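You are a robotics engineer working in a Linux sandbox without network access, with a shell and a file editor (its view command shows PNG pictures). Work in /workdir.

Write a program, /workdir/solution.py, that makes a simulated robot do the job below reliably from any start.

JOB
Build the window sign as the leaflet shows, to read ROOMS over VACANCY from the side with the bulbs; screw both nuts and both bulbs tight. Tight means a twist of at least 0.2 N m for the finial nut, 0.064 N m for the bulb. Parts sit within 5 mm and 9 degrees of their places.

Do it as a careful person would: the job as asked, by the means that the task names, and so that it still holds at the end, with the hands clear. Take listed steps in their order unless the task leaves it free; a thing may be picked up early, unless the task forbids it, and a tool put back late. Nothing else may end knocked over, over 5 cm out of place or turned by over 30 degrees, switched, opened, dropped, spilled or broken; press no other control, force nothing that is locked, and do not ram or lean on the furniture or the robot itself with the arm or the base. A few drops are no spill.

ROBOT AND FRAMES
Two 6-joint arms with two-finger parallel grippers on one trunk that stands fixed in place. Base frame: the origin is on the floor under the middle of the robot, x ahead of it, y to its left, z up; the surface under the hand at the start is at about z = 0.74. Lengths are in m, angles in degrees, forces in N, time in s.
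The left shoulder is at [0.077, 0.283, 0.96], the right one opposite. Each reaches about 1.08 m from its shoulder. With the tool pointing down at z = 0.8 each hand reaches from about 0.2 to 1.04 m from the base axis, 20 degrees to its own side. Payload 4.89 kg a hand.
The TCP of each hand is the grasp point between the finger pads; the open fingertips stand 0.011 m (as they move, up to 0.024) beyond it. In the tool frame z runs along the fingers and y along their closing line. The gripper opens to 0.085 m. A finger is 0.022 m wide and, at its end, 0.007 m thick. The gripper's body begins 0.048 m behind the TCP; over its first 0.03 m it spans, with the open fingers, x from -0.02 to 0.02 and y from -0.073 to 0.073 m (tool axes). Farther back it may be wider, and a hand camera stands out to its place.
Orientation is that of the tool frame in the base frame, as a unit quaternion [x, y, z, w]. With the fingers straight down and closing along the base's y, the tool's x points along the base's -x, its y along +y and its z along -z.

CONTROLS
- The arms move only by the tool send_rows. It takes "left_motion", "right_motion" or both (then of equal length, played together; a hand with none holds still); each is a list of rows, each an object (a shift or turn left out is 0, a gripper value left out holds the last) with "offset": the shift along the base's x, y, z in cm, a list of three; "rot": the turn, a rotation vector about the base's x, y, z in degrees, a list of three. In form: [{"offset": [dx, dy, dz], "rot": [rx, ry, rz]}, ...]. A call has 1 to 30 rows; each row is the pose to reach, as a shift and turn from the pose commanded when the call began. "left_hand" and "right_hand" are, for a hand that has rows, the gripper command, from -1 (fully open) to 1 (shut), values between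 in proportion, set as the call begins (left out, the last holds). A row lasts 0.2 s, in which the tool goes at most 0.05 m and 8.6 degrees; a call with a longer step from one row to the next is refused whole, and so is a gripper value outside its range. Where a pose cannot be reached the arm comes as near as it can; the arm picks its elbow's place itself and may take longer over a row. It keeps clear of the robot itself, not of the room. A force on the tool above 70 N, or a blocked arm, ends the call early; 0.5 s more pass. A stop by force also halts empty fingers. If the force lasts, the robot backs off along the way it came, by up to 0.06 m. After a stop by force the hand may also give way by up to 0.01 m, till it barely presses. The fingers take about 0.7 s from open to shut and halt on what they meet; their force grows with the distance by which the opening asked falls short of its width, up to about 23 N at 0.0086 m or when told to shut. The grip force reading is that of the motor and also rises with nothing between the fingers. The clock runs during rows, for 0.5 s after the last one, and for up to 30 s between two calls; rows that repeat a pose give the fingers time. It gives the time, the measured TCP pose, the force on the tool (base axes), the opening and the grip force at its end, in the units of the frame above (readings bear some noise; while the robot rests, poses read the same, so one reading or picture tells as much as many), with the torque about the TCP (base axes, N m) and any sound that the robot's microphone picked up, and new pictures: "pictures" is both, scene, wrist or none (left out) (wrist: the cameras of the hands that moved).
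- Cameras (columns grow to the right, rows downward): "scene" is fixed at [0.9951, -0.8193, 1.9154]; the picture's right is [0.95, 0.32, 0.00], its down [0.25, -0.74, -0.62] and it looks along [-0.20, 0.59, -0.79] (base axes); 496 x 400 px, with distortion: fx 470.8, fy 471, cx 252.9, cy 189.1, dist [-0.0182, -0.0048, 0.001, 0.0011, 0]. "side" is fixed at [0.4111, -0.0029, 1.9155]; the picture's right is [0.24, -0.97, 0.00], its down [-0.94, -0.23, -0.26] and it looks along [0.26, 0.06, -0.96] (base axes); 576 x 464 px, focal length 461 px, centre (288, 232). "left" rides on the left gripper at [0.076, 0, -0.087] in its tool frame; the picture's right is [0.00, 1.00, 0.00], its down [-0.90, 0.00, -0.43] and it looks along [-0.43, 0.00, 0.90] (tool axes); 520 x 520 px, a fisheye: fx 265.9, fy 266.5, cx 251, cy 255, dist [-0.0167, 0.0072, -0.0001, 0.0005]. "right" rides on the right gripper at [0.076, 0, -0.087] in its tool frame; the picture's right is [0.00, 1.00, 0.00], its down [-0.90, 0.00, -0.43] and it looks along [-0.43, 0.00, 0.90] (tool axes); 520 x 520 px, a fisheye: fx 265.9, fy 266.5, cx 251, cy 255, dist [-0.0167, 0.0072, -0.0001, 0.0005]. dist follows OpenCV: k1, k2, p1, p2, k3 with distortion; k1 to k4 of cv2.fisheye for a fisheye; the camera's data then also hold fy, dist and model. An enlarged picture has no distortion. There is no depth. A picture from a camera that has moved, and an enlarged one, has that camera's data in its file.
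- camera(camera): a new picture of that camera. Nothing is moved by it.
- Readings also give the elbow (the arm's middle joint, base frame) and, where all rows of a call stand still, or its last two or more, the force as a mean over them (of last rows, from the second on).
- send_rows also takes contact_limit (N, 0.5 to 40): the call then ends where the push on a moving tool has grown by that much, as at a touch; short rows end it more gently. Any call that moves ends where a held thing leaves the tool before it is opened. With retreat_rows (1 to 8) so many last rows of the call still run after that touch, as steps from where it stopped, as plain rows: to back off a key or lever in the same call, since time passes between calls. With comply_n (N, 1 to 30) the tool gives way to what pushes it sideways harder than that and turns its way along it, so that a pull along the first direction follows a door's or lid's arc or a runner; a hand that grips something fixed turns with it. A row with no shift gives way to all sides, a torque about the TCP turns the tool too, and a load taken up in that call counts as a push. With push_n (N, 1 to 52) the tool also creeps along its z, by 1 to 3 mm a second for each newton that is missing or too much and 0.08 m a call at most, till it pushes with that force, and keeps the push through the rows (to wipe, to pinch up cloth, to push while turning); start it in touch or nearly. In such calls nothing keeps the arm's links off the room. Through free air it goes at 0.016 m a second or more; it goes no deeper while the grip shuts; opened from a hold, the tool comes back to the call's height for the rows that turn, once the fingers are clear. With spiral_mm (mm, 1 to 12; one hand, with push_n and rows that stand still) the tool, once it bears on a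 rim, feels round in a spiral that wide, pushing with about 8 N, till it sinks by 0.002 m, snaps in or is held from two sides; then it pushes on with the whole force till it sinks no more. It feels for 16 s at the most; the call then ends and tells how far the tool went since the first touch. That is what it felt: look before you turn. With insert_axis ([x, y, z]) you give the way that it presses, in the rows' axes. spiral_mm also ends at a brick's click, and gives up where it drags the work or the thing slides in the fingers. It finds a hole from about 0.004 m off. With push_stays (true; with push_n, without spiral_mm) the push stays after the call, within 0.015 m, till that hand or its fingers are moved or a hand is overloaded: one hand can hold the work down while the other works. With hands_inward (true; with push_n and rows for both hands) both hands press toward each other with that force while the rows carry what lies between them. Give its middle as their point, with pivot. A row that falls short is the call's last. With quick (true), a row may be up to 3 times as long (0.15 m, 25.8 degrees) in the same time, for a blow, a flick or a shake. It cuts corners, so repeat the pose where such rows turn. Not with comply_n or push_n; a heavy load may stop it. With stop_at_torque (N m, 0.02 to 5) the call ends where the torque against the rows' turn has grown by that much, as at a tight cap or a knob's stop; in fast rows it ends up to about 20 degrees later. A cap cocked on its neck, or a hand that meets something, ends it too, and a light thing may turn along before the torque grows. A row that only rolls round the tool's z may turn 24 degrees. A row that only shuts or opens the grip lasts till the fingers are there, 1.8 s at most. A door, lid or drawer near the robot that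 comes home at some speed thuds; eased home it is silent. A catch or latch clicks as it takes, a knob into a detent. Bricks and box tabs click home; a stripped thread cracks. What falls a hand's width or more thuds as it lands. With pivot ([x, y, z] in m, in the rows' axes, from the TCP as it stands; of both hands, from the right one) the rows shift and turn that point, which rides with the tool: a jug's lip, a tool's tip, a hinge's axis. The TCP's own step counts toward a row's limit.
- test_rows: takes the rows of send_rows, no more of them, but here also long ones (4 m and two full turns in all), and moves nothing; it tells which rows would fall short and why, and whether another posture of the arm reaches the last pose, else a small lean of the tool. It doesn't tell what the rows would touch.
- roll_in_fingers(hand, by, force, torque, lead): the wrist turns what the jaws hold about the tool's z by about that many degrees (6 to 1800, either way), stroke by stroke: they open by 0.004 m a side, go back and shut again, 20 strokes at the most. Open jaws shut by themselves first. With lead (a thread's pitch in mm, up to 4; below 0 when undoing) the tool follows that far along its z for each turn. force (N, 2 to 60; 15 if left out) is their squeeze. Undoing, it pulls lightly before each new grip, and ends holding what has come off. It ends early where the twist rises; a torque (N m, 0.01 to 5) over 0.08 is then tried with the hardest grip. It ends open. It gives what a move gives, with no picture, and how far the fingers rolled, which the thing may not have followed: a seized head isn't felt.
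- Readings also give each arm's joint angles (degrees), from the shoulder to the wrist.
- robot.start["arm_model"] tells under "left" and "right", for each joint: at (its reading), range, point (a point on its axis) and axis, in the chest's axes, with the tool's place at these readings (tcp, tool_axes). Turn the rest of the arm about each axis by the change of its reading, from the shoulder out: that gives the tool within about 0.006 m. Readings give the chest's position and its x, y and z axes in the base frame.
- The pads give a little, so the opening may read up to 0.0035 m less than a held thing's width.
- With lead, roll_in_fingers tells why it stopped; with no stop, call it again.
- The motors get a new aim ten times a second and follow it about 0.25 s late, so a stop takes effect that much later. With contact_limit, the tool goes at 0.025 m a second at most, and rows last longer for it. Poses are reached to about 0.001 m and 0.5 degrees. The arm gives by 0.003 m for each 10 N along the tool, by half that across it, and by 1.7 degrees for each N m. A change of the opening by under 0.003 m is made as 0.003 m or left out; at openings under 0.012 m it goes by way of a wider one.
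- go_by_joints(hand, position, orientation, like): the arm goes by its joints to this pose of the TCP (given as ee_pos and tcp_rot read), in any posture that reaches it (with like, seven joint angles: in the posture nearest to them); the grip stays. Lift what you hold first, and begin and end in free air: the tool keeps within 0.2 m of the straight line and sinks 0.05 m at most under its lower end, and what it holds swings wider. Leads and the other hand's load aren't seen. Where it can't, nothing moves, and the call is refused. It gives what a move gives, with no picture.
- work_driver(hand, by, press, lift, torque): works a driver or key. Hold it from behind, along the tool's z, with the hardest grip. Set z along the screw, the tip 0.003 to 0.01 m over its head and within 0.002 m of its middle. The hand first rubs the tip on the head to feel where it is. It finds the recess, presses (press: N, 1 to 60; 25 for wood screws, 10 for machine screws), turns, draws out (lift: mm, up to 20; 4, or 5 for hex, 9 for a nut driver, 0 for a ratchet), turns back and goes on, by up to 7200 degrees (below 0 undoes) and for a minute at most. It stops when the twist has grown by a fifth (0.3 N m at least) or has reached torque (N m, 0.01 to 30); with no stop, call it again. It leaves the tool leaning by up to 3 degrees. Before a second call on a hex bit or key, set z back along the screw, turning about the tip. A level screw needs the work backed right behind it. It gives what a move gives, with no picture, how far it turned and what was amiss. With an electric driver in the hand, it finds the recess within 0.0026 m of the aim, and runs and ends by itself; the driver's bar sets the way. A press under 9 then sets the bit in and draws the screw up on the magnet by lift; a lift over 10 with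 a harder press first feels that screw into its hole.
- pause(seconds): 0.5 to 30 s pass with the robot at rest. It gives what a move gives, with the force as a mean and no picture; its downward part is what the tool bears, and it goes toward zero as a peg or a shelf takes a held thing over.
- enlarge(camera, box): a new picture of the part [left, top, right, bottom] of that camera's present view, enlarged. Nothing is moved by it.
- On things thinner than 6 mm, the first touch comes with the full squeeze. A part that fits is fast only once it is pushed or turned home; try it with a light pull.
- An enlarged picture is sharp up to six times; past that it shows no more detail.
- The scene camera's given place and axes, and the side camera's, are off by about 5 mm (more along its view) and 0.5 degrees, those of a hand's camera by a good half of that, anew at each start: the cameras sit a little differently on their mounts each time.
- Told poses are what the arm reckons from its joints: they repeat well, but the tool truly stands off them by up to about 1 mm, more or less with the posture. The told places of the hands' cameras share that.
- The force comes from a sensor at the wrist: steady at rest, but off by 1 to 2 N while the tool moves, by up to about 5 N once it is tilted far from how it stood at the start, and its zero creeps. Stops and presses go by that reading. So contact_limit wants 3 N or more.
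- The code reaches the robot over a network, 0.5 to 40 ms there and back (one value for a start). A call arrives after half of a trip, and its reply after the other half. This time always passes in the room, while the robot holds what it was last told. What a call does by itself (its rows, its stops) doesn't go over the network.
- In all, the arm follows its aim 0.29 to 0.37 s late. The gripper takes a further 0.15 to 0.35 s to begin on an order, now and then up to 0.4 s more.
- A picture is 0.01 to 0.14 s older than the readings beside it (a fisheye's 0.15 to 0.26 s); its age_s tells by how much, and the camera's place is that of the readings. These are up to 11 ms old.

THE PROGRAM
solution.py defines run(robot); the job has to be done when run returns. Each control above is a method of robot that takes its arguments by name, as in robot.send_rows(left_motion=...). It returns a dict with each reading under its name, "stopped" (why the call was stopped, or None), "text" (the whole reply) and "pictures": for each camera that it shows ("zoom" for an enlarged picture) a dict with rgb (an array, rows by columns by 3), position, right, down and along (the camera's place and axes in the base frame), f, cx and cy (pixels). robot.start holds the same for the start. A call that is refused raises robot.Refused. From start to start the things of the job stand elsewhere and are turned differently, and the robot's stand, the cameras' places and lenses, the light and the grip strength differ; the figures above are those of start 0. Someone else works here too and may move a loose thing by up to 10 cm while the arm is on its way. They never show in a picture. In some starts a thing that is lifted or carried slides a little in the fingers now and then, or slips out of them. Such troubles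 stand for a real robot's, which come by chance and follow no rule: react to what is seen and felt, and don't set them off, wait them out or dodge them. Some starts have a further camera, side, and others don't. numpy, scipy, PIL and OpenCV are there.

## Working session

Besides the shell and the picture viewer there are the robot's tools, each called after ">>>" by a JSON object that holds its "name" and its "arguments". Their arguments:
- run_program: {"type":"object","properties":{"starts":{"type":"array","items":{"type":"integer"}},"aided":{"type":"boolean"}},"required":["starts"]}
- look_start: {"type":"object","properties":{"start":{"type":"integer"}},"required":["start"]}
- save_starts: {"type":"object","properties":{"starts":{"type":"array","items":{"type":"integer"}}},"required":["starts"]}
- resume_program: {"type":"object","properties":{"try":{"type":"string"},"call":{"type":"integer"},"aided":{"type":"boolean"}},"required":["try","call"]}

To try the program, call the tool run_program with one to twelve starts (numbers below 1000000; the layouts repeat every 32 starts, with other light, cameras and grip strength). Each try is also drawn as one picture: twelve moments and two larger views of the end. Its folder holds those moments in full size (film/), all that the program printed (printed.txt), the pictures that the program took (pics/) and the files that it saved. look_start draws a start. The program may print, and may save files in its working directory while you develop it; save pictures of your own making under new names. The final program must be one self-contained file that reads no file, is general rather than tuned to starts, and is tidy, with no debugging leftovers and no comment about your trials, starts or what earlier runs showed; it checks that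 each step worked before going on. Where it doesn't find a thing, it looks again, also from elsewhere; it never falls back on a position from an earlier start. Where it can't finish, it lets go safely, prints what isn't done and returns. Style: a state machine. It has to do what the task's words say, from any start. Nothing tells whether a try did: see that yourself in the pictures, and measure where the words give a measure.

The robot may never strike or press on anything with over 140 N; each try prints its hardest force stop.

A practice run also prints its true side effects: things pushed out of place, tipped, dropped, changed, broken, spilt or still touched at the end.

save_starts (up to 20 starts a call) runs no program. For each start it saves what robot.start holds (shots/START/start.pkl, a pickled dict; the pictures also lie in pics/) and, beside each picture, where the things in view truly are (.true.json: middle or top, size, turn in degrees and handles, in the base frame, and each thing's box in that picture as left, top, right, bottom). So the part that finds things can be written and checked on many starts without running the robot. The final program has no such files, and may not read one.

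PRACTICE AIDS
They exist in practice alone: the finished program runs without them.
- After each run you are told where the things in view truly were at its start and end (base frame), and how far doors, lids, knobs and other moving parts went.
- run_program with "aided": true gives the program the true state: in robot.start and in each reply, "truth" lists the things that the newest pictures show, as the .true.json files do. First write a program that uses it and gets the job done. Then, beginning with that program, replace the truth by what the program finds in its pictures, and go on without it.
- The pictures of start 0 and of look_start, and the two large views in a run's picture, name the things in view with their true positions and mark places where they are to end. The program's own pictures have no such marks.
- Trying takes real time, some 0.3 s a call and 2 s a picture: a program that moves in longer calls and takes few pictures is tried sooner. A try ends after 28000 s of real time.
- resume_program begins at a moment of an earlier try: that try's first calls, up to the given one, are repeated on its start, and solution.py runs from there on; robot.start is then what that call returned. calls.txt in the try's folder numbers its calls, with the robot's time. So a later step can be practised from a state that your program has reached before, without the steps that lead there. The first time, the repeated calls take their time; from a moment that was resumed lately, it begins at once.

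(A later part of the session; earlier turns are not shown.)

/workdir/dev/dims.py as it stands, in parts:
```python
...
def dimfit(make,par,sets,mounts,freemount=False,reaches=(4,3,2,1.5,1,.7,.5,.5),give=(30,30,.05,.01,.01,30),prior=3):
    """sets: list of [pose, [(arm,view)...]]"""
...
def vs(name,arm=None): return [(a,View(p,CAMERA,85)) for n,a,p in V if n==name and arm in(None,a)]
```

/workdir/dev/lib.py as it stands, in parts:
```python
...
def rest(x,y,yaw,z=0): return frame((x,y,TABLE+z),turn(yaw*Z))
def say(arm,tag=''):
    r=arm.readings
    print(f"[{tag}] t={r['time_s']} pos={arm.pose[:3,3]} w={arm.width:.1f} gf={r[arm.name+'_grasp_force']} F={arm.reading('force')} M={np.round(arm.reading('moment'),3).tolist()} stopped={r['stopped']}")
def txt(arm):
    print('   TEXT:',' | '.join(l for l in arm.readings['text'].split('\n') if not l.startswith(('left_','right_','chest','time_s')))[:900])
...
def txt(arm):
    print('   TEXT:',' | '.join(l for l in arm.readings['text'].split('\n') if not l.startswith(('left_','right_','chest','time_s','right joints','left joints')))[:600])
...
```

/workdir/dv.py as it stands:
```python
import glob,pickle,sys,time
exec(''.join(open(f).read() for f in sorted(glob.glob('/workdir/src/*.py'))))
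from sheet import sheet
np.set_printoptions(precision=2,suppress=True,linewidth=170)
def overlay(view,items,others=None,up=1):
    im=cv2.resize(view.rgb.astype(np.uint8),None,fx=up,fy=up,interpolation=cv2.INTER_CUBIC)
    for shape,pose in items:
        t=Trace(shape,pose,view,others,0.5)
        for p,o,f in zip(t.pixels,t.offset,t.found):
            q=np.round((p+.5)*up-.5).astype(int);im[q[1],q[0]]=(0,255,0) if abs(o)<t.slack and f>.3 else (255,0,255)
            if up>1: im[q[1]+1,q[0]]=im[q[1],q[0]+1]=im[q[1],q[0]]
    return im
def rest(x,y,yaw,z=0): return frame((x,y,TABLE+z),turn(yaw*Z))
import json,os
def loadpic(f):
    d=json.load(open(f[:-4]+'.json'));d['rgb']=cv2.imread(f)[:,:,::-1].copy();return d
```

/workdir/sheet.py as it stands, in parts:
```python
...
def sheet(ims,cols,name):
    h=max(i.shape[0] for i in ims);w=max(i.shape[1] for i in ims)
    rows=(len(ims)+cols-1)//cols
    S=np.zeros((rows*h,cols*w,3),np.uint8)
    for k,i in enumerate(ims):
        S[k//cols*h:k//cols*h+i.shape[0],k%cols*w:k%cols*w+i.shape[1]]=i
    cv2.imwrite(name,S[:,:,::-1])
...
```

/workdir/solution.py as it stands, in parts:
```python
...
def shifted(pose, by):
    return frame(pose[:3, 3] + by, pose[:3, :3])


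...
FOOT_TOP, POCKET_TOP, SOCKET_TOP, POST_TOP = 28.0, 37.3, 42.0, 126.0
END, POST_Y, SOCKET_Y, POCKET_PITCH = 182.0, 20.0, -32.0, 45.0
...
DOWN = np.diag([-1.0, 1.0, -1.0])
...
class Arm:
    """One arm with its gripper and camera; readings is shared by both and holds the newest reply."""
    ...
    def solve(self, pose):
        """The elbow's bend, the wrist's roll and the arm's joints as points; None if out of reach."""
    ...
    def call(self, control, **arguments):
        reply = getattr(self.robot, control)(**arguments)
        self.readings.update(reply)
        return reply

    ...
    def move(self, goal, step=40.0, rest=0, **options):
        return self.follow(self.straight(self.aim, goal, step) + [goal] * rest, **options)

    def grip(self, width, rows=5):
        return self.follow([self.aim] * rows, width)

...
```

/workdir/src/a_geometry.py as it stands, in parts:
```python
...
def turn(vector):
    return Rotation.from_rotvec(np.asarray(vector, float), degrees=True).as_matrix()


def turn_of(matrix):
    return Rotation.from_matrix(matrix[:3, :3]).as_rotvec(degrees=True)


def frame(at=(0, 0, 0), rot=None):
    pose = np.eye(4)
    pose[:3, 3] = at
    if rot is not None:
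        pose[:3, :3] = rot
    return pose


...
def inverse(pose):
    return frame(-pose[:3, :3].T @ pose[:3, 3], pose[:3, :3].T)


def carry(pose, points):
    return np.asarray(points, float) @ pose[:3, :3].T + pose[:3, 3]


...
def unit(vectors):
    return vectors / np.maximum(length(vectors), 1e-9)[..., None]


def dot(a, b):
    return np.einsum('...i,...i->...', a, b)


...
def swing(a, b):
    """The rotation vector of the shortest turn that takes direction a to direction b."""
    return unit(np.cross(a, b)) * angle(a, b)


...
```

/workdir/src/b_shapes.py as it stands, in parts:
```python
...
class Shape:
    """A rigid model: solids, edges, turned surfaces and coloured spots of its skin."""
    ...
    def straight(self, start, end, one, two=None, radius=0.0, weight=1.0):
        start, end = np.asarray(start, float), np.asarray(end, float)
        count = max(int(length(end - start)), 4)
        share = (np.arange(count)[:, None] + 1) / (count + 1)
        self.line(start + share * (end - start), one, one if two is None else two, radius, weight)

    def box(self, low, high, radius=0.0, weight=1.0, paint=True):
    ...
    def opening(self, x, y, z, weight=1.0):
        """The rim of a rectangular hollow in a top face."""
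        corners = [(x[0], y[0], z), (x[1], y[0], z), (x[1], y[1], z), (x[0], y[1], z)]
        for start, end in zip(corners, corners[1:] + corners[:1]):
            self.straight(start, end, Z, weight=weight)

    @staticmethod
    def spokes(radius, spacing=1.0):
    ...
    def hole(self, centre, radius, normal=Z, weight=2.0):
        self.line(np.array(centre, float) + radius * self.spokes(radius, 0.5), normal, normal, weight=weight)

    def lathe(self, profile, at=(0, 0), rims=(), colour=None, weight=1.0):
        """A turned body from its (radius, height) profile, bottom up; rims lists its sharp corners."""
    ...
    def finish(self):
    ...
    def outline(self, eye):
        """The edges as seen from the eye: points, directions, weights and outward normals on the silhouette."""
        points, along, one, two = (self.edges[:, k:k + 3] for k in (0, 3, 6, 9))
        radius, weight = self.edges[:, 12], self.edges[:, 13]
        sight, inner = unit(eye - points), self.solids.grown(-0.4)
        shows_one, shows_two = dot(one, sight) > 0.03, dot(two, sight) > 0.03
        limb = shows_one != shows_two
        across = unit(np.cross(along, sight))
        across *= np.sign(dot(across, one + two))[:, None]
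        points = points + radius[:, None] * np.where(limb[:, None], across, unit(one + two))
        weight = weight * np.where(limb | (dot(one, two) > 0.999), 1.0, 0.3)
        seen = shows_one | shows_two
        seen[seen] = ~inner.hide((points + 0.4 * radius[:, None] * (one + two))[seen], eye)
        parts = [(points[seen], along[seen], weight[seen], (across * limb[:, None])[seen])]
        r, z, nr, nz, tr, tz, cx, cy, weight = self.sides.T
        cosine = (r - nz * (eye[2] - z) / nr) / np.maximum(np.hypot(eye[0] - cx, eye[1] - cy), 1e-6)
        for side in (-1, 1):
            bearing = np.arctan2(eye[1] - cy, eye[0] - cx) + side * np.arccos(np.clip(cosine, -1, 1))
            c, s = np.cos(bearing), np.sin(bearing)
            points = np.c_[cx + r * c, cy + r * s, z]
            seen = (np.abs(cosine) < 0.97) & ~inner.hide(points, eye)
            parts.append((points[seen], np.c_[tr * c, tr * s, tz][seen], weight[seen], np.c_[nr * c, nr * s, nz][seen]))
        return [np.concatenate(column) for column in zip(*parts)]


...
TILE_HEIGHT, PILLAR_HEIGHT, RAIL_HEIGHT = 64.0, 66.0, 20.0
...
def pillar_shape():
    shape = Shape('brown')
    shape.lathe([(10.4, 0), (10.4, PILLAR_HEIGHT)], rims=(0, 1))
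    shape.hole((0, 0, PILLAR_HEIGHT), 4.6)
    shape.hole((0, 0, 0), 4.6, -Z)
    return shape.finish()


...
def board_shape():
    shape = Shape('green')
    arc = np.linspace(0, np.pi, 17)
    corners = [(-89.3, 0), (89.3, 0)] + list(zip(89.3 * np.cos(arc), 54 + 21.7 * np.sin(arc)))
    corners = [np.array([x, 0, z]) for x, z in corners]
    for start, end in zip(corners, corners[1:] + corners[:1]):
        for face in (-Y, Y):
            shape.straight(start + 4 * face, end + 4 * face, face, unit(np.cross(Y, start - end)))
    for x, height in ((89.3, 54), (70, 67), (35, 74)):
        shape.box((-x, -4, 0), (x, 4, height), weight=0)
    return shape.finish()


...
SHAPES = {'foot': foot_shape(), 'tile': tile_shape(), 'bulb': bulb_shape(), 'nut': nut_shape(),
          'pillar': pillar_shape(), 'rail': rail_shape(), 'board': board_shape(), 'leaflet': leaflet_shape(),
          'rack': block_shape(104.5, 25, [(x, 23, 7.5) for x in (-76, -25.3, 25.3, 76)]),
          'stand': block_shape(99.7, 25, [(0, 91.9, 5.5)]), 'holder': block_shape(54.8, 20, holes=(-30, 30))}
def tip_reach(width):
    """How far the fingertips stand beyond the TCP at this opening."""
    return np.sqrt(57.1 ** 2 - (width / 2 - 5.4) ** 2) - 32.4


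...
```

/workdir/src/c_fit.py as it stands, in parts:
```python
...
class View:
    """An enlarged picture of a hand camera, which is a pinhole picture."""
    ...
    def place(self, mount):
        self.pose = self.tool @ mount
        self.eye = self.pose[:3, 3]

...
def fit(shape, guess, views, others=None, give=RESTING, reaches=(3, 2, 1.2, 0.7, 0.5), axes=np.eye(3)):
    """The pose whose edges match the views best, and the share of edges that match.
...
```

View /tmp/a.png

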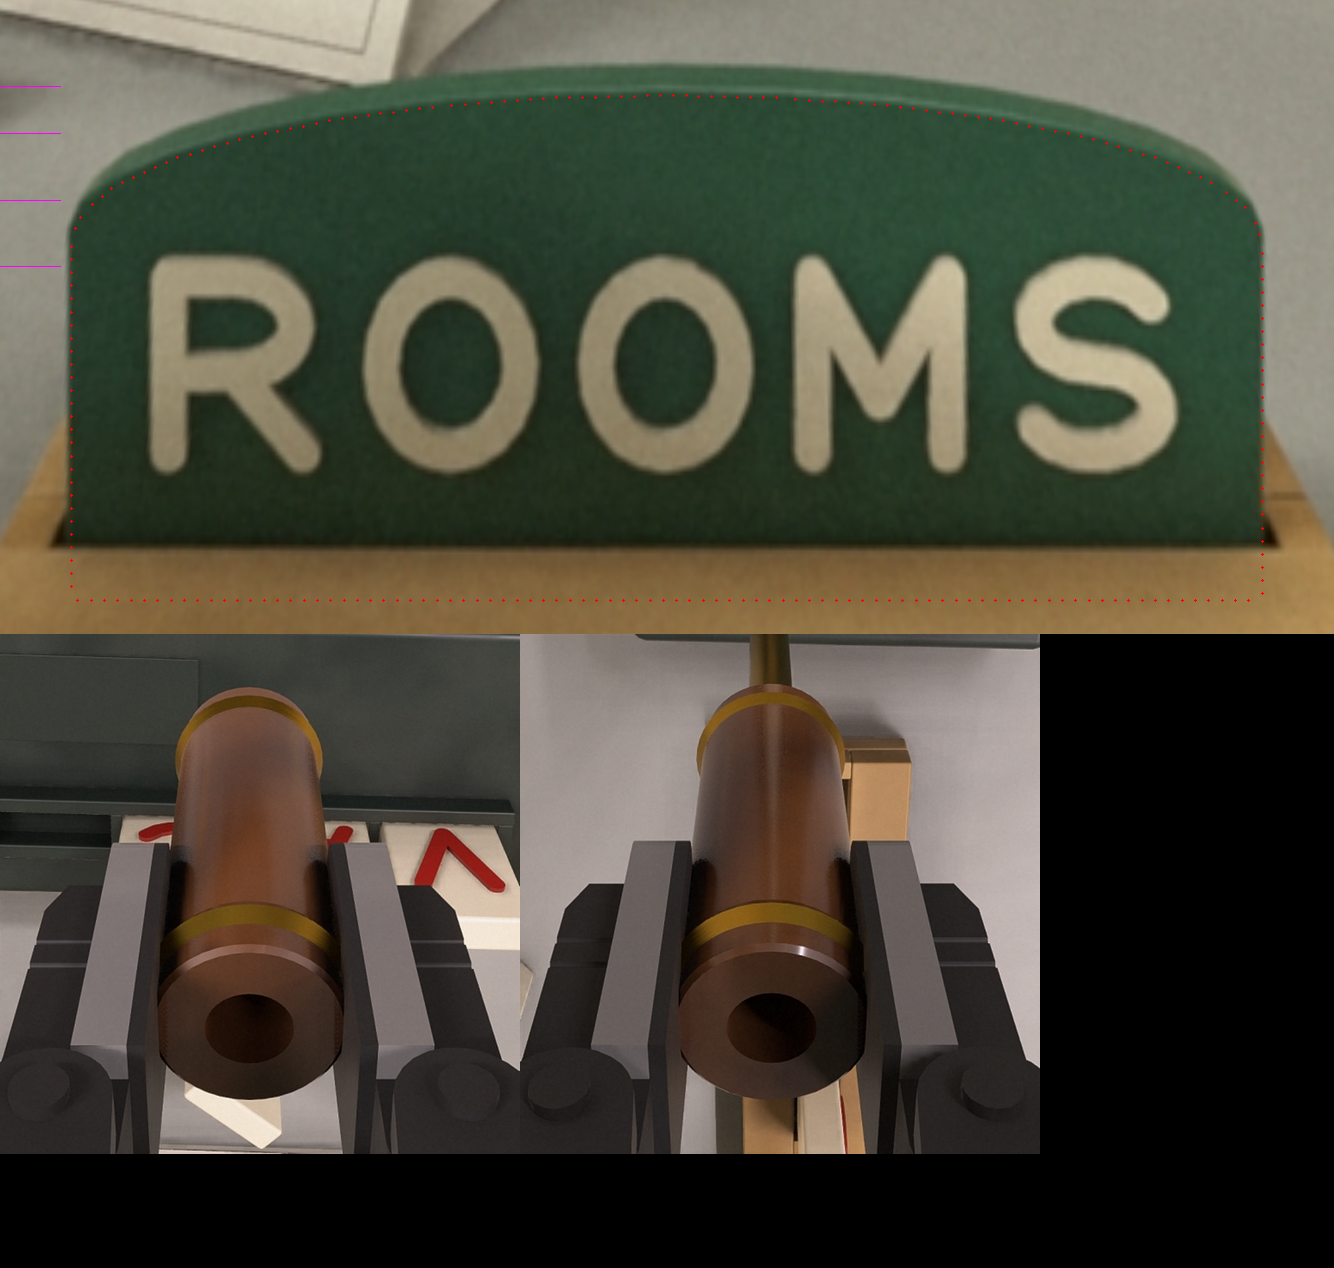

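```bash
cd /workdir && cat > /tmp/t.py <<'E'
exec(open('dev/dims.py').read())
M=pickle.load(open('/tmp/M.pkl','rb'))
def pic(run,n,arm,w=85): return (arm,View(loadpic(f'runs/{run}_start0/pics/{n}_zoom.png'),M[arm],w))
def pillar(r,ch,hr,rr,z0,z1):
    s=Shape('brown');h=66
    s.lathe([(r-ch,0),(r,ch),(r,h-ch),(r-ch,h)],rims=(1,2,3));s.hole((0,0,h),hr)
    for a,b in((z0,z1),(h-z1,h-z0)): s.lathe([(rr,a),(rr,b)],rims=(0,1),colour='brass')
    return s.finish()
par=dict(r=10.3,ch=.7,hr=4.6,rr=10.9,z0=4.5,z1=8)
S=pillar(**par)
v1=[pic('012',220,'left'),pic('012',222,'left')]
v2=vs('pillar');[v.place(M[a]) for a,v in v2]
v3=[pic('012',228,'left',20)];v4=[pic('014',268,'right',20)]
g3=frame(carry(v3[0][1].tool,(0,0,tip_reach(21)+42)));g3[:3,:3]=np.eye(3)
t=v4[0][1].tool;g4=frame(t[:3,3]+(tip_reach(21)-8)*t[:3,2]-50*Z)
sets=[]
for g,v in((rest(676,75,0),v1),(rest(676,75,0),v2),(g3,v3),(g4,v4)):
    p,q=fit(S,g,[x for a,x in v],give=(3,3,.5,.3,.3,1));print(q,p[:3,3]-g[:3,3]);sets.append([p,v])
S=dimfit(pillar,par,sets,M,reaches=(1,1,.7,.7,.5,.5,.5,.4,.4),give=(3,3,.5,.2,.2,1),prior=1)
ims=[overlay(s[1][0][1],[(S,s[0])]) for s in sets]
# nut in hand
v=pic('014',321,'right',25.5)[1];g=frame(v.tool[:3,3]-(2.5+tip_reach(27))*Z);p,q=fit(SHAPES['nut'],g,[v],give=(3,3,3,1,1,1));print('nut',q);ims.append(overlay(v,[(SHAPES['nut'],p)]))
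v=pic('010','032','right',24.5)[1] if os.path.exists('runs/010_start0/pics/032_zoom.png') else pic('009','032','right',24.5)[1]
t=v.tool;a=unit(-t[:3,2]-t[:3,0]);g=frame(t[:3,3]+(tip_reach(25)-4.5)*t[:3,2]-28*a,turn(swing(Z,a)));p,q=fit(SHAPES['bulb'],g,[v],give=(3,3,3,3,3,3));print('bulb',q);ims.append(overlay(v,[(SHAPES['bulb'],p)]))
v=pic('010','020','right')[1];g=frame((648,-218,752.5),turn(6*Z)@turn(90*X));p,q=fit(SHAPES['bulb'],g,[v,pic('010','023','right')[1]],give=(3,3,1,3,3,3));print('bulb',q,p[:3,3],p[:3,2]);ims.append(overlay(v,[(SHAPES['bulb'],p)]))
v=pic('012',172,'left',13.7)[1];ims.append(v.rgb.astype(np.uint8))
sheet(ims,4,'/tmp/a.png')
E
python /tmp/t.py
```

```text
0.6141629472330923 [ 0.38 -0.09  0.27]
0.7109596434983946 [-0.57 -0.24  0.42]
0.6566174629811318 [-0.14 -0.32  0.11]
0.7497471296333671 [-0.64 -0.44 -0.21]
{'r': 10.45, 'ch': 0.57, 'hr': 4.61, 'rr': 11.45, 'z0': 5.93, 'z1': 7.28}
  pose [676.48  74.86 741.04] [ 0.04 -0.14  0.01]
  pose [675.4   74.7  740.39] [-0.03  0.08 -0.01]
  pose [675.79  73.72 940.3 ] [ 0.41 -0.11 -0.03]
  pose [891.44  16.73 879.65] [-0.17 -0.39  0.01]
  agree [0.86, 0.89, 0.83, 0.88, 0.9, 0.83, 0.89, 0.92]
  off rms [0.06 0.1  0.06] 0.17538023266782185
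nut 0.9580412432036131
bulb 0.9132599662554588
bulb 0.20333961569217912 [ 647.79 -218.69  752.84] [ 0.09 -1.   -0.01]
```

View /tmp/a.png

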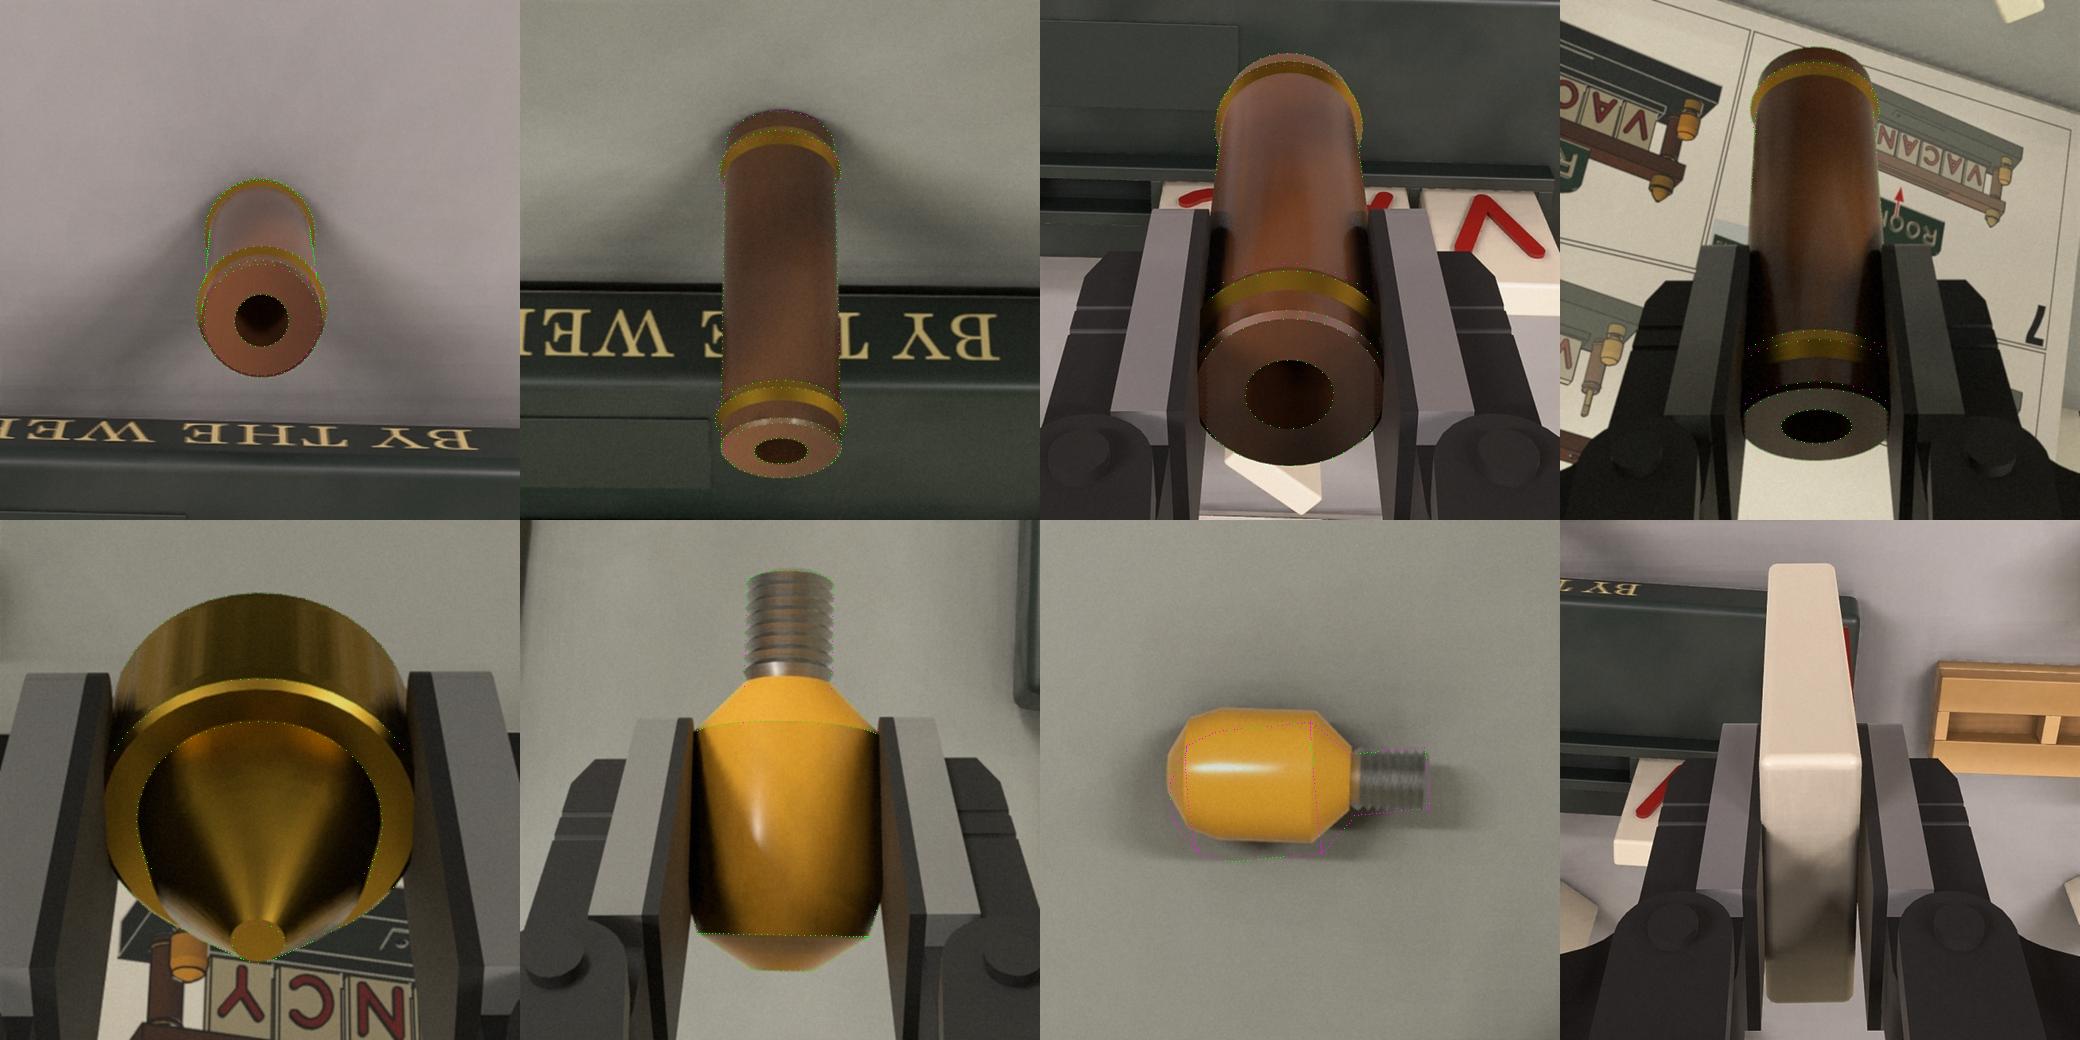

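```bash
cd /workdir
cat > dev/e11.py <<'E'
def run(robot):
    readings=dict(robot.start);L,R=[Arm(robot,n,readings) for n in('left','right')]
    L.move(frame((400,560,1100),DOWN))
    foot=rest(899,-121,-92)
    rot=turn(-92*Z)@turn(20*Y)@DOWN
    for r in (rot,rot@turn(180*Z),turn(-92*Z)@turn(-20*Y)@DOWN,turn(-92*Z)@turn(-20*Y)@DOWN@turn(180*Z)):
        pick=frame(carry(foot,(0,POST_Y,FOOT_TOP+6))-tip_reach(24)*r[:,2],r);s=R.solve(shifted(pick,100*Z));print(r[:,2],s and s[:2])
        if s and r[1,2]>0 and r[1,0]>0: good=pick
    pick=good
    R.move(shifted(pick,100*Z),width=44);R.move(pick,rest=2,contact_limit=8);say(R,'at');R.grip(0);say(R,'shut')
    for k in range(4):
        R.move(shifted(R.aim,(-20,0,0)),step=5);say(R,'drag');txt(R)
    R.grip(44);R.move(shifted(R.aim,130*Z))
    R.call('pause',seconds=1)
    for z in (790,850,900,950,1000):
        for x in range(860,960,5):
            if R.solve(frame((60+x,-420,z),DOWN)) is None: print(z,x-5);break
E
cat src/*.py dev/lib.py dev/e11.py > solution.py
```

```text
(no output)
```

>>> {"name": "run_program", "arguments": {"starts": [10]}}

```text
start 10: the program ran to its end; ended at 27 s after 11 calls; force stops 0; side effects: none; picture: runs/015_start10/film.png
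truly, at the start (base frame, m): sign foot middle [0.899, -0.121, 0.803], turned -92.0 degrees; letter v tile middle [0.941, 0.216, 0.772], turned -23.0 degrees; letter a tile middle [0.715, -0.103, 0.772], turned -51.0 degrees; letter c tile middle [0.64, 0.12, 0.772], turned 152.0 degrees; letter a tile middle [0.932, 0.16, 0.772], turned 72.0 degrees; letter n tile middle [0.812, 0.329, 0.772], turned 137.0 degrees; letter c tile middle [0.8, 0.122, 0.772], turned -151.0 degrees; letter y tile middle [0.806, 0.255, 0.772], turned -76.0 degrees; top rail middle [0.657, -0.12, 0.75], turned -89.0 degrees; rooms board middle [0.869, -0.472, 0.786], turned -97.0 degrees; pillar middle [0.695, -0.44, 0.773], turned 150.0 degrees; pillar middle [0.717, -0.181, 0.773], turned -64.0 degrees; finial nut middle [0.765, -0.465, 0.754], turned -46.0 degrees; bulb middle [0.712, -0.632, 0.752], turned 15.0 degrees; finial nut middle [1.0, -0.377, 0.754], turned -97.0 degrees; bulb middle [0.777, -0.372, 0.752], turned -31.0 degrees
truly, at the end (base frame, m): sign foot middle [0.822, -0.121, 0.803], turned -91.0 degrees; letter v tile middle [0.941, 0.216, 0.772], turned -23.0 degrees; letter a tile middle [0.715, -0.103, 0.772], turned -51.0 degrees; letter c tile middle [0.64, 0.12, 0.772], turned 152.0 degrees; letter a tile middle [0.932, 0.16, 0.772], turned 72.0 degrees; letter n tile middle [0.812, 0.329, 0.772], turned 137.0 degrees; letter c tile middle [0.8, 0.122, 0.772], turned -151.0 degrees; letter y tile middle [0.806, 0.255, 0.772], turned -76.0 degrees; top rail middle [0.657, -0.12, 0.75], turned -89.0 degrees; rooms board middle [0.869, -0.472, 0.786], turned -97.0 degrees; pillar middle [0.695, -0.44, 0.773], turned 150.0 degrees; pillar middle [0.717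, -0.181, 0.773], turned -64.0 degrees; finial nut middle [0.765, -0.465, 0.754], turned -46.0 degrees; bulb middle [0.712, -0.632, 0.752], turned 15.0 degrees; finial nut middle [1.0, -0.377, 0.754], turned -97.0 degrees; bulb middle [0.777, -0.372, 0.752], turned -31.0 degrees
[ 0.01  0.34 -0.94] (np.float64(31.212065113229073), np.float64(-97.3035098504688))
[ 0.01  0.34 -0.94] (np.float64(31.212065113229073), np.float64(82.6964901495312))
[-0.01 -0.34 -0.94] None
[-0.01 -0.34 -0.94] None
[at] t=12.3 pos=[ 918.7 -129.8  797.1] w=44.6 gf=0.1 F=[ 0.6  1.  -0.4] M=[-0.13, 0.06, 0.02] stopped=None
[shut] t=14.4 pos=[ 918.6 -129.9  797.1] w=24.1 gf=33.6 F=[ 0.8  1.1 -0.4] M=[-0.1, 0.09, -0.08] stopped=None
[drag] t=16.0 pos=[ 901.5 -129.8  797.2] w=24.1 gf=33.8 F=[10.2  1.8 -1.1] M=[-0.01, -0.21, -0.02] stopped=None
   TEXT: 
[drag] t=17.6 pos=[ 881.2 -130.1  797.3] w=24.1 gf=33.3 F=[ 8.4  1.2 -0.8] M=[-0.18, 0.06, 0.06] stopped=None
   TEXT: 
[drag] t=19.3 pos=[ 861.7 -129.8  797.4] w=24.1 gf=34.2 F=[ 9.8  1.3 -0.8] M=[-0.01, -0.4, -0.16] stopped=None
   TEXT: 
[drag] t=20.9 pos=[ 841.9 -129.8  797.4] w=24.1 gf=33.5 F=[10.   1.2 -0.6] M=[-0.04, 0.11, 0.27] stopped=None
   TEXT: 
790 915
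850 910
900 900
950 885
1000 870
```

View /workdir/start0/pics/000_side.png

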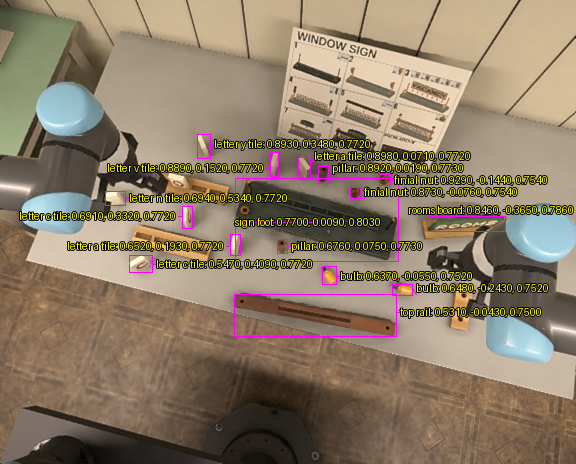

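```bash
cd /workdir; python - <<'E'
import re
s=open('src/b_shapes.py').read()
s=s.replace("""    shape.lathe([(10.4, 0), (10.4, PILLAR_HEIGHT)], rims=(0, 1))
""","""    shape.lathe([(9.85, 0), (10.45, 0.6), (10.45, PILLAR_HEIGHT - 0.6), (9.85, PILLAR_HEIGHT)], rims=(1, 2))
    for z in (5.9, PILLAR_HEIGHT - 7.3):
        shape.lathe([(11.45, z), (11.45, z + 1.4)], rims=(0, 1), colour='brass')
""")
s=s.replace("""    for start, end in zip(corners, corners[1:] + corners[:1]):
        for face in (-Y, Y):
            shape.straight(start + 4 * face, end + 4 * face, face, unit(np.cross(Y, start - end)))
""","""    for before, start, end in zip(np.roll(corners, 1, 0), corners, np.roll(corners, -1, 0)):
        outward = unit(np.cross(Y, start - end))
        shape.straight(start - 4 * Y, start + 4 * Y, outward, unit(np.cross(Y, before - start)), weight=4.0)
        for face in (-Y, Y):
            shape.straight(start + 4 * face, end + 4 * face, face, outward)
""")
s=s.replace("weight = weight * np.where(limb | (dot(one, two) > 0.999), 1.0, 0.3)","weight = weight * np.where(limb | (dot(one, two) > 0.999), 1.0, 0.3 * (dot(one, two) < 0.9))")
open('src/b_shapes.py','w').write(s)
E
cat > /tmp/t.py <<'E'
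exec(open('dev/dims.py').read())
M=pickle.load(open('/tmp/M.pkl','rb'))
def pic(run,n,arm,w=85): return View(loadpic(f'runs/{run}_start0/pics/{n}_zoom.png'),M[arm],w)
S=SHAPES['board'];ims=[]
for n in (381,384):
    v=pic('014',n,'right',8.1);g=v.tool@inverse(frame((0,0,56+tip_reach(8)),DOWN))
    p,q=fit(S,g,[v],give=(3,.2,3,.3,3,.3),axes=v.tool[:3,:3]);print(q,carry(inverse(g)@p,S.middle)-S.middle,turn_of(inverse(g)@p));ims.append(overlay(v,[(S,p)],up=2))
sheet(ims,2,'/tmp/a.png')
E
python /tmp/t.py
```

```text
0.9545454545454546 [-1.23 -0.01  0.18] [ 0.01 -0.36  0.07]
0.8125 [-1.29 -0.    0.24] [ 0.01 -0.29  0.01]
```

```bash
cd /workdir && cat > /tmp/t.py <<'E'
exec(open('dev/dims.py').read())
M=pickle.load(open('/tmp/M.pkl','rb'))
def pic(run,n,arm,w=85): return arm,View(loadpic(f'runs/{run}_start0/pics/{n}_zoom.png'),M[arm],w)
def board(L,T,h0,h1,r):
    shape = Shape('green')
    arc = np.linspace(0, np.pi, 17)
    corners = [(-L+r, 0), (L-r, 0)] + list(zip((L-r) * np.cos(arc), h0 + (h1-r-h0) * np.sin(arc)))
    corners = [np.array([x, 0, z]) for x, z in corners];t=T-r
    for before, start, end in zip(np.roll(corners, 1, 0), corners, np.roll(corners, -1, 0)):
        outward = unit(np.cross(Y, start - end))
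        shape.straight(start - t * Y, start + t * Y, outward, unit(np.cross(Y, before - start)),r, weight=4.0)
        for face in (-Y, Y):
            shape.straight(start + t * face, end + t * face, face, outward,r)
    for x, height in ((L, 54), (70, 67), (35, 74)):
        shape.box((-x, -T, 0), (x, T, height), weight=0)
    return shape.finish()
par=dict(L=90,T=4,h0=54,h1=76.3,r=.8);S=board(**par)
vb=vs('board');[v.place(M[a]) for a,v in vb]
v1=[pic('014',373,'right'),pic('014',375,'right')]
vh=[pic('014',381,'right',8.1)];g=vh[0][1].tool@inverse(frame((0,0,56+tip_reach(8)),DOWN))
sets=[[rest(846,-365.36,-71.02,8),vb],[rest(846,-365.36,-71.02,8),v1],[g,vh]]
S=dimfit(board,par,sets,M,reaches=(1.5,1,.7,.7,.5,.5,.5,.4,.4),give=(3,3,.2,.2,.2,1),prior=1)
p=sets[2][0];print(carry(inverse(g)@p,S.middle)-S.middle,turn_of(inverse(g)@p))
E
python /tmp/t.py
```

```text
{'L': 89.92, 'T': 4.04, 'h0': 54.86, 'h1': 76.27, 'r': 0.01}
  pose [ 846.09 -365.22  748.3 ] [  0.37   0.05 -70.95]
  pose [ 845.89 -365.31  748.12] [  0.06  -0.03 -71.03]
  pose [ 847.43 -370.52  887.8 ] [  0.06   0.05 -70.89]
  agree [0.81, 0.72, 0.97, 0.7, 0.66, 0.96, 0.96, 0.26]
  off rms [0.13 0.08 0.1 ] 0.20264677265774478
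[4.69 0.12 0.01] [ 0.03 -0.02  0.12]
```

```bash
cd /workdir && python - <<'E'
s=open('src/b_shapes.py').read()
s=s.replace("corners = [(-89.3, 0), (89.3, 0)] + list(zip(89.3 * np.cos(arc), 54 + 21.7 * np.sin(arc)))","corners = [(-90, 0), (90, 0)] + list(zip(90 * np.cos(arc), 54.8 + 21.4 * np.sin(arc)))")
s=s.replace("((89.3, 54), (70, 67), (35, 74))","((90, 54.8), (70, 68), (35, 74.4))")
open('src/b_shapes.py','w').write(s)
E
cat > /tmp/t.py <<'E'
exec(open('dev/dims.py').read())
M=pickle.load(open('/tmp/M.pkl','rb'))
def pic(run,n,arm,w=85): return View(loadpic(f'runs/{run}_start0/pics/{n}_zoom.png'),M[arm],w)
S=SHAPES['board'];ims=[]
print(fit(S,rest(846,-365.36,-71.02,8),[pic('014',373,'right'),pic('014',375,'right')],give=(3,3,2,2,2,2)))
for n in (381,384):
    v=pic('014',n,'right',8.1);g=v.tool@inverse(frame((0,0,56+tip_reach(8)),DOWN))
    p,q=fit(S,g,[v],give=(3,.2,3,.3,3,.3),axes=v.tool[:3,:3]);print(q,carry(inverse(g)@p,S.middle)-S.middle,turn_of(inverse(g)@p));ims.append(overlay(v,[(S,p)],up=2)[:,300:740])
sheet(ims,2,'/tmp/a.png')
E
python /tmp/t.py
```

```text
(array([[   0.33,    0.95,    0.  ,  845.89],
       [  -0.95,    0.33,   -0.  , -365.13],
       [  -0.  ,    0.  ,    1.  ,  747.67],
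       [   0.  ,    0.  ,    0.  ,    1.  ]]), np.float64(0.9380320054477357))
0.953125 [-0.46 -0.01  0.08] [ 0.01 -0.33  0.06]
0.8387096774193549 [-0.52 -0.    0.21] [ 0.01 -0.17  0.03]
```

View /tmp/a.png

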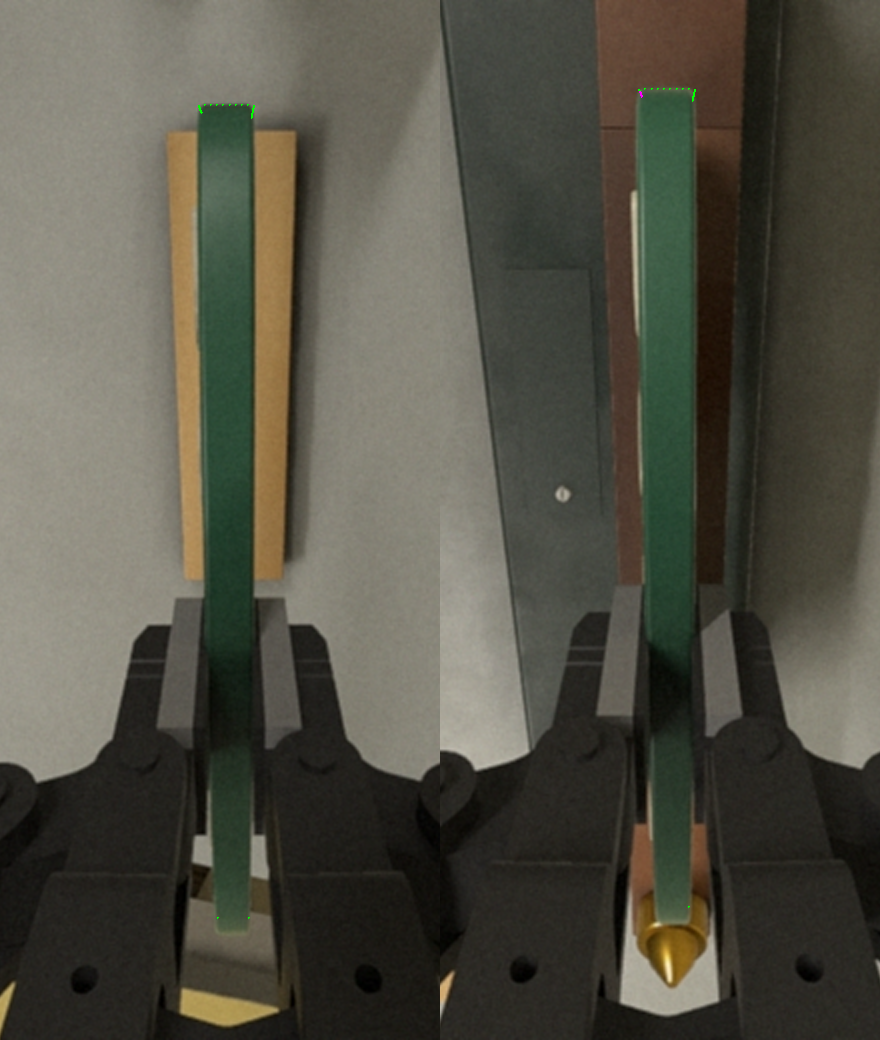

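```bash
cd /workdir && sed -i 's/outward = unit(np.cross(Y, start - end))/outward = unit(np.cross(Y, end - start))/; s/unit(np.cross(Y, before - start)), weight=4.0/unit(np.cross(Y, start - before)), weight=4.0/' src/b_shapes.py && python /tmp/t.py
```

```text
(array([[   0.33,    0.95,   -0.  ,  846.04],
       [  -0.95,    0.33,   -0.  , -365.23],
       [   0.  ,    0.  ,    1.  ,  747.22],
       [   0.  ,    0.  ,    0.  ,    1.  ]]), np.float64(0.9272321428571428))
0.9474804826117814 [-0.82 -0.03 -2.08] [0.04 0.7  0.06]
0.9598214285714285 [-0.66 -0.01 -0.75] [-0.01  0.12  0.07]
```

```bash
cd /workdir && cat > /tmp/t2.py <<'E'
exec(open('dev/dims.py').read())
M=pickle.load(open('/tmp/M.pkl','rb'))
def pic(run,n,arm,w=85): return arm,View(loadpic(f'runs/{run}_start0/pics/{n}_zoom.png'),M[arm],w)
def board(L,T,h0,h1,r):
    shape = Shape('green')
    arc = np.linspace(0, np.pi, 17)
    corners = [(-L+r, 0), (L-r, 0)] + list(zip((L-r) * np.cos(arc), h0 + (h1-r-h0) * np.sin(arc)))
    corners = [np.array([x, 0, z]) for x, z in corners];t=T-r
    for before, start, end in zip(np.roll(corners, 1, 0), corners, np.roll(corners, -1, 0)):
        outward = unit(np.cross(Y, end-start))
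        shape.straight(start - t * Y, start + t * Y, outward, unit(np.cross(Y, start-before)),r, weight=4.0)
        for face in (-Y, Y):
            shape.straight(start + t * face, end + t * face, face, outward,r)
    for x, height in ((L, 54), (70, 67), (35, 74)):
        shape.box((-x, -T, 0), (x, T, height), weight=0)
    return shape.finish()
par=dict(L=90,T=4,h0=54.3,h1=76.0,r=.6);S=board(**par)
vb=vs('board');[v.place(M[a]) for a,v in vb]
v1=[pic('014',373,'right'),pic('014',375,'right')]
sets=[[rest(846,-365.36,-71.02,8),vb],[rest(846,-365.36,-71.02,8),v1]]
for n in (381,384):
    vh=[pic('014',n,'right',8.1)];g=vh[0][1].tool@inverse(frame((0,0,56+tip_reach(8)),DOWN));sets.append([g,vh])
G=[s[0] for s in sets]
S=dimfit(board,par,sets,M,reaches=(1,.7,.7,.5,.5,.5,.4,.4),give=(1,1,.1,.1,.1,1),prior=1)
for g,s in zip(G,sets):p=s[0];print(carry(inverse(g)@p,S.middle)-S.middle,turn_of(inverse(g)@p))
E
python /tmp/t2.py
```

```text
{'L': 89.86, 'T': 3.93, 'h0': 54.59, 'h1': 76.6, 'r': 0.54}
  pose [ 845.99 -365.21  748.16] [  0.23  -0.14 -70.99]
  pose [ 845.8  -365.35  748.04] [  0.17  -0.14 -70.98]
  pose [ 845.48 -365.47  887.8 ] [  0.05   0.11 -70.96]
  pose [789.91   8.89 862.38] [ -0.     0.19 -91.25]
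  agree [0.65, 0.6, 0.98, 0.89, 0.63, 0.97, 0.98, 0.97, 0.98]
  off rms [0.1  0.09 0.05] 0.2074791018256906
[-0.13 -0.13  0.16] [0.25 0.02 0.03]
[-0.08 -0.32  0.04] [ 0.21 -0.02  0.04]
[-0.68 -0.05 -0.01] [-0.01  0.02  0.05]
[-0.73 -0.02  0.01] [-0.03  0.01  0.09]
```

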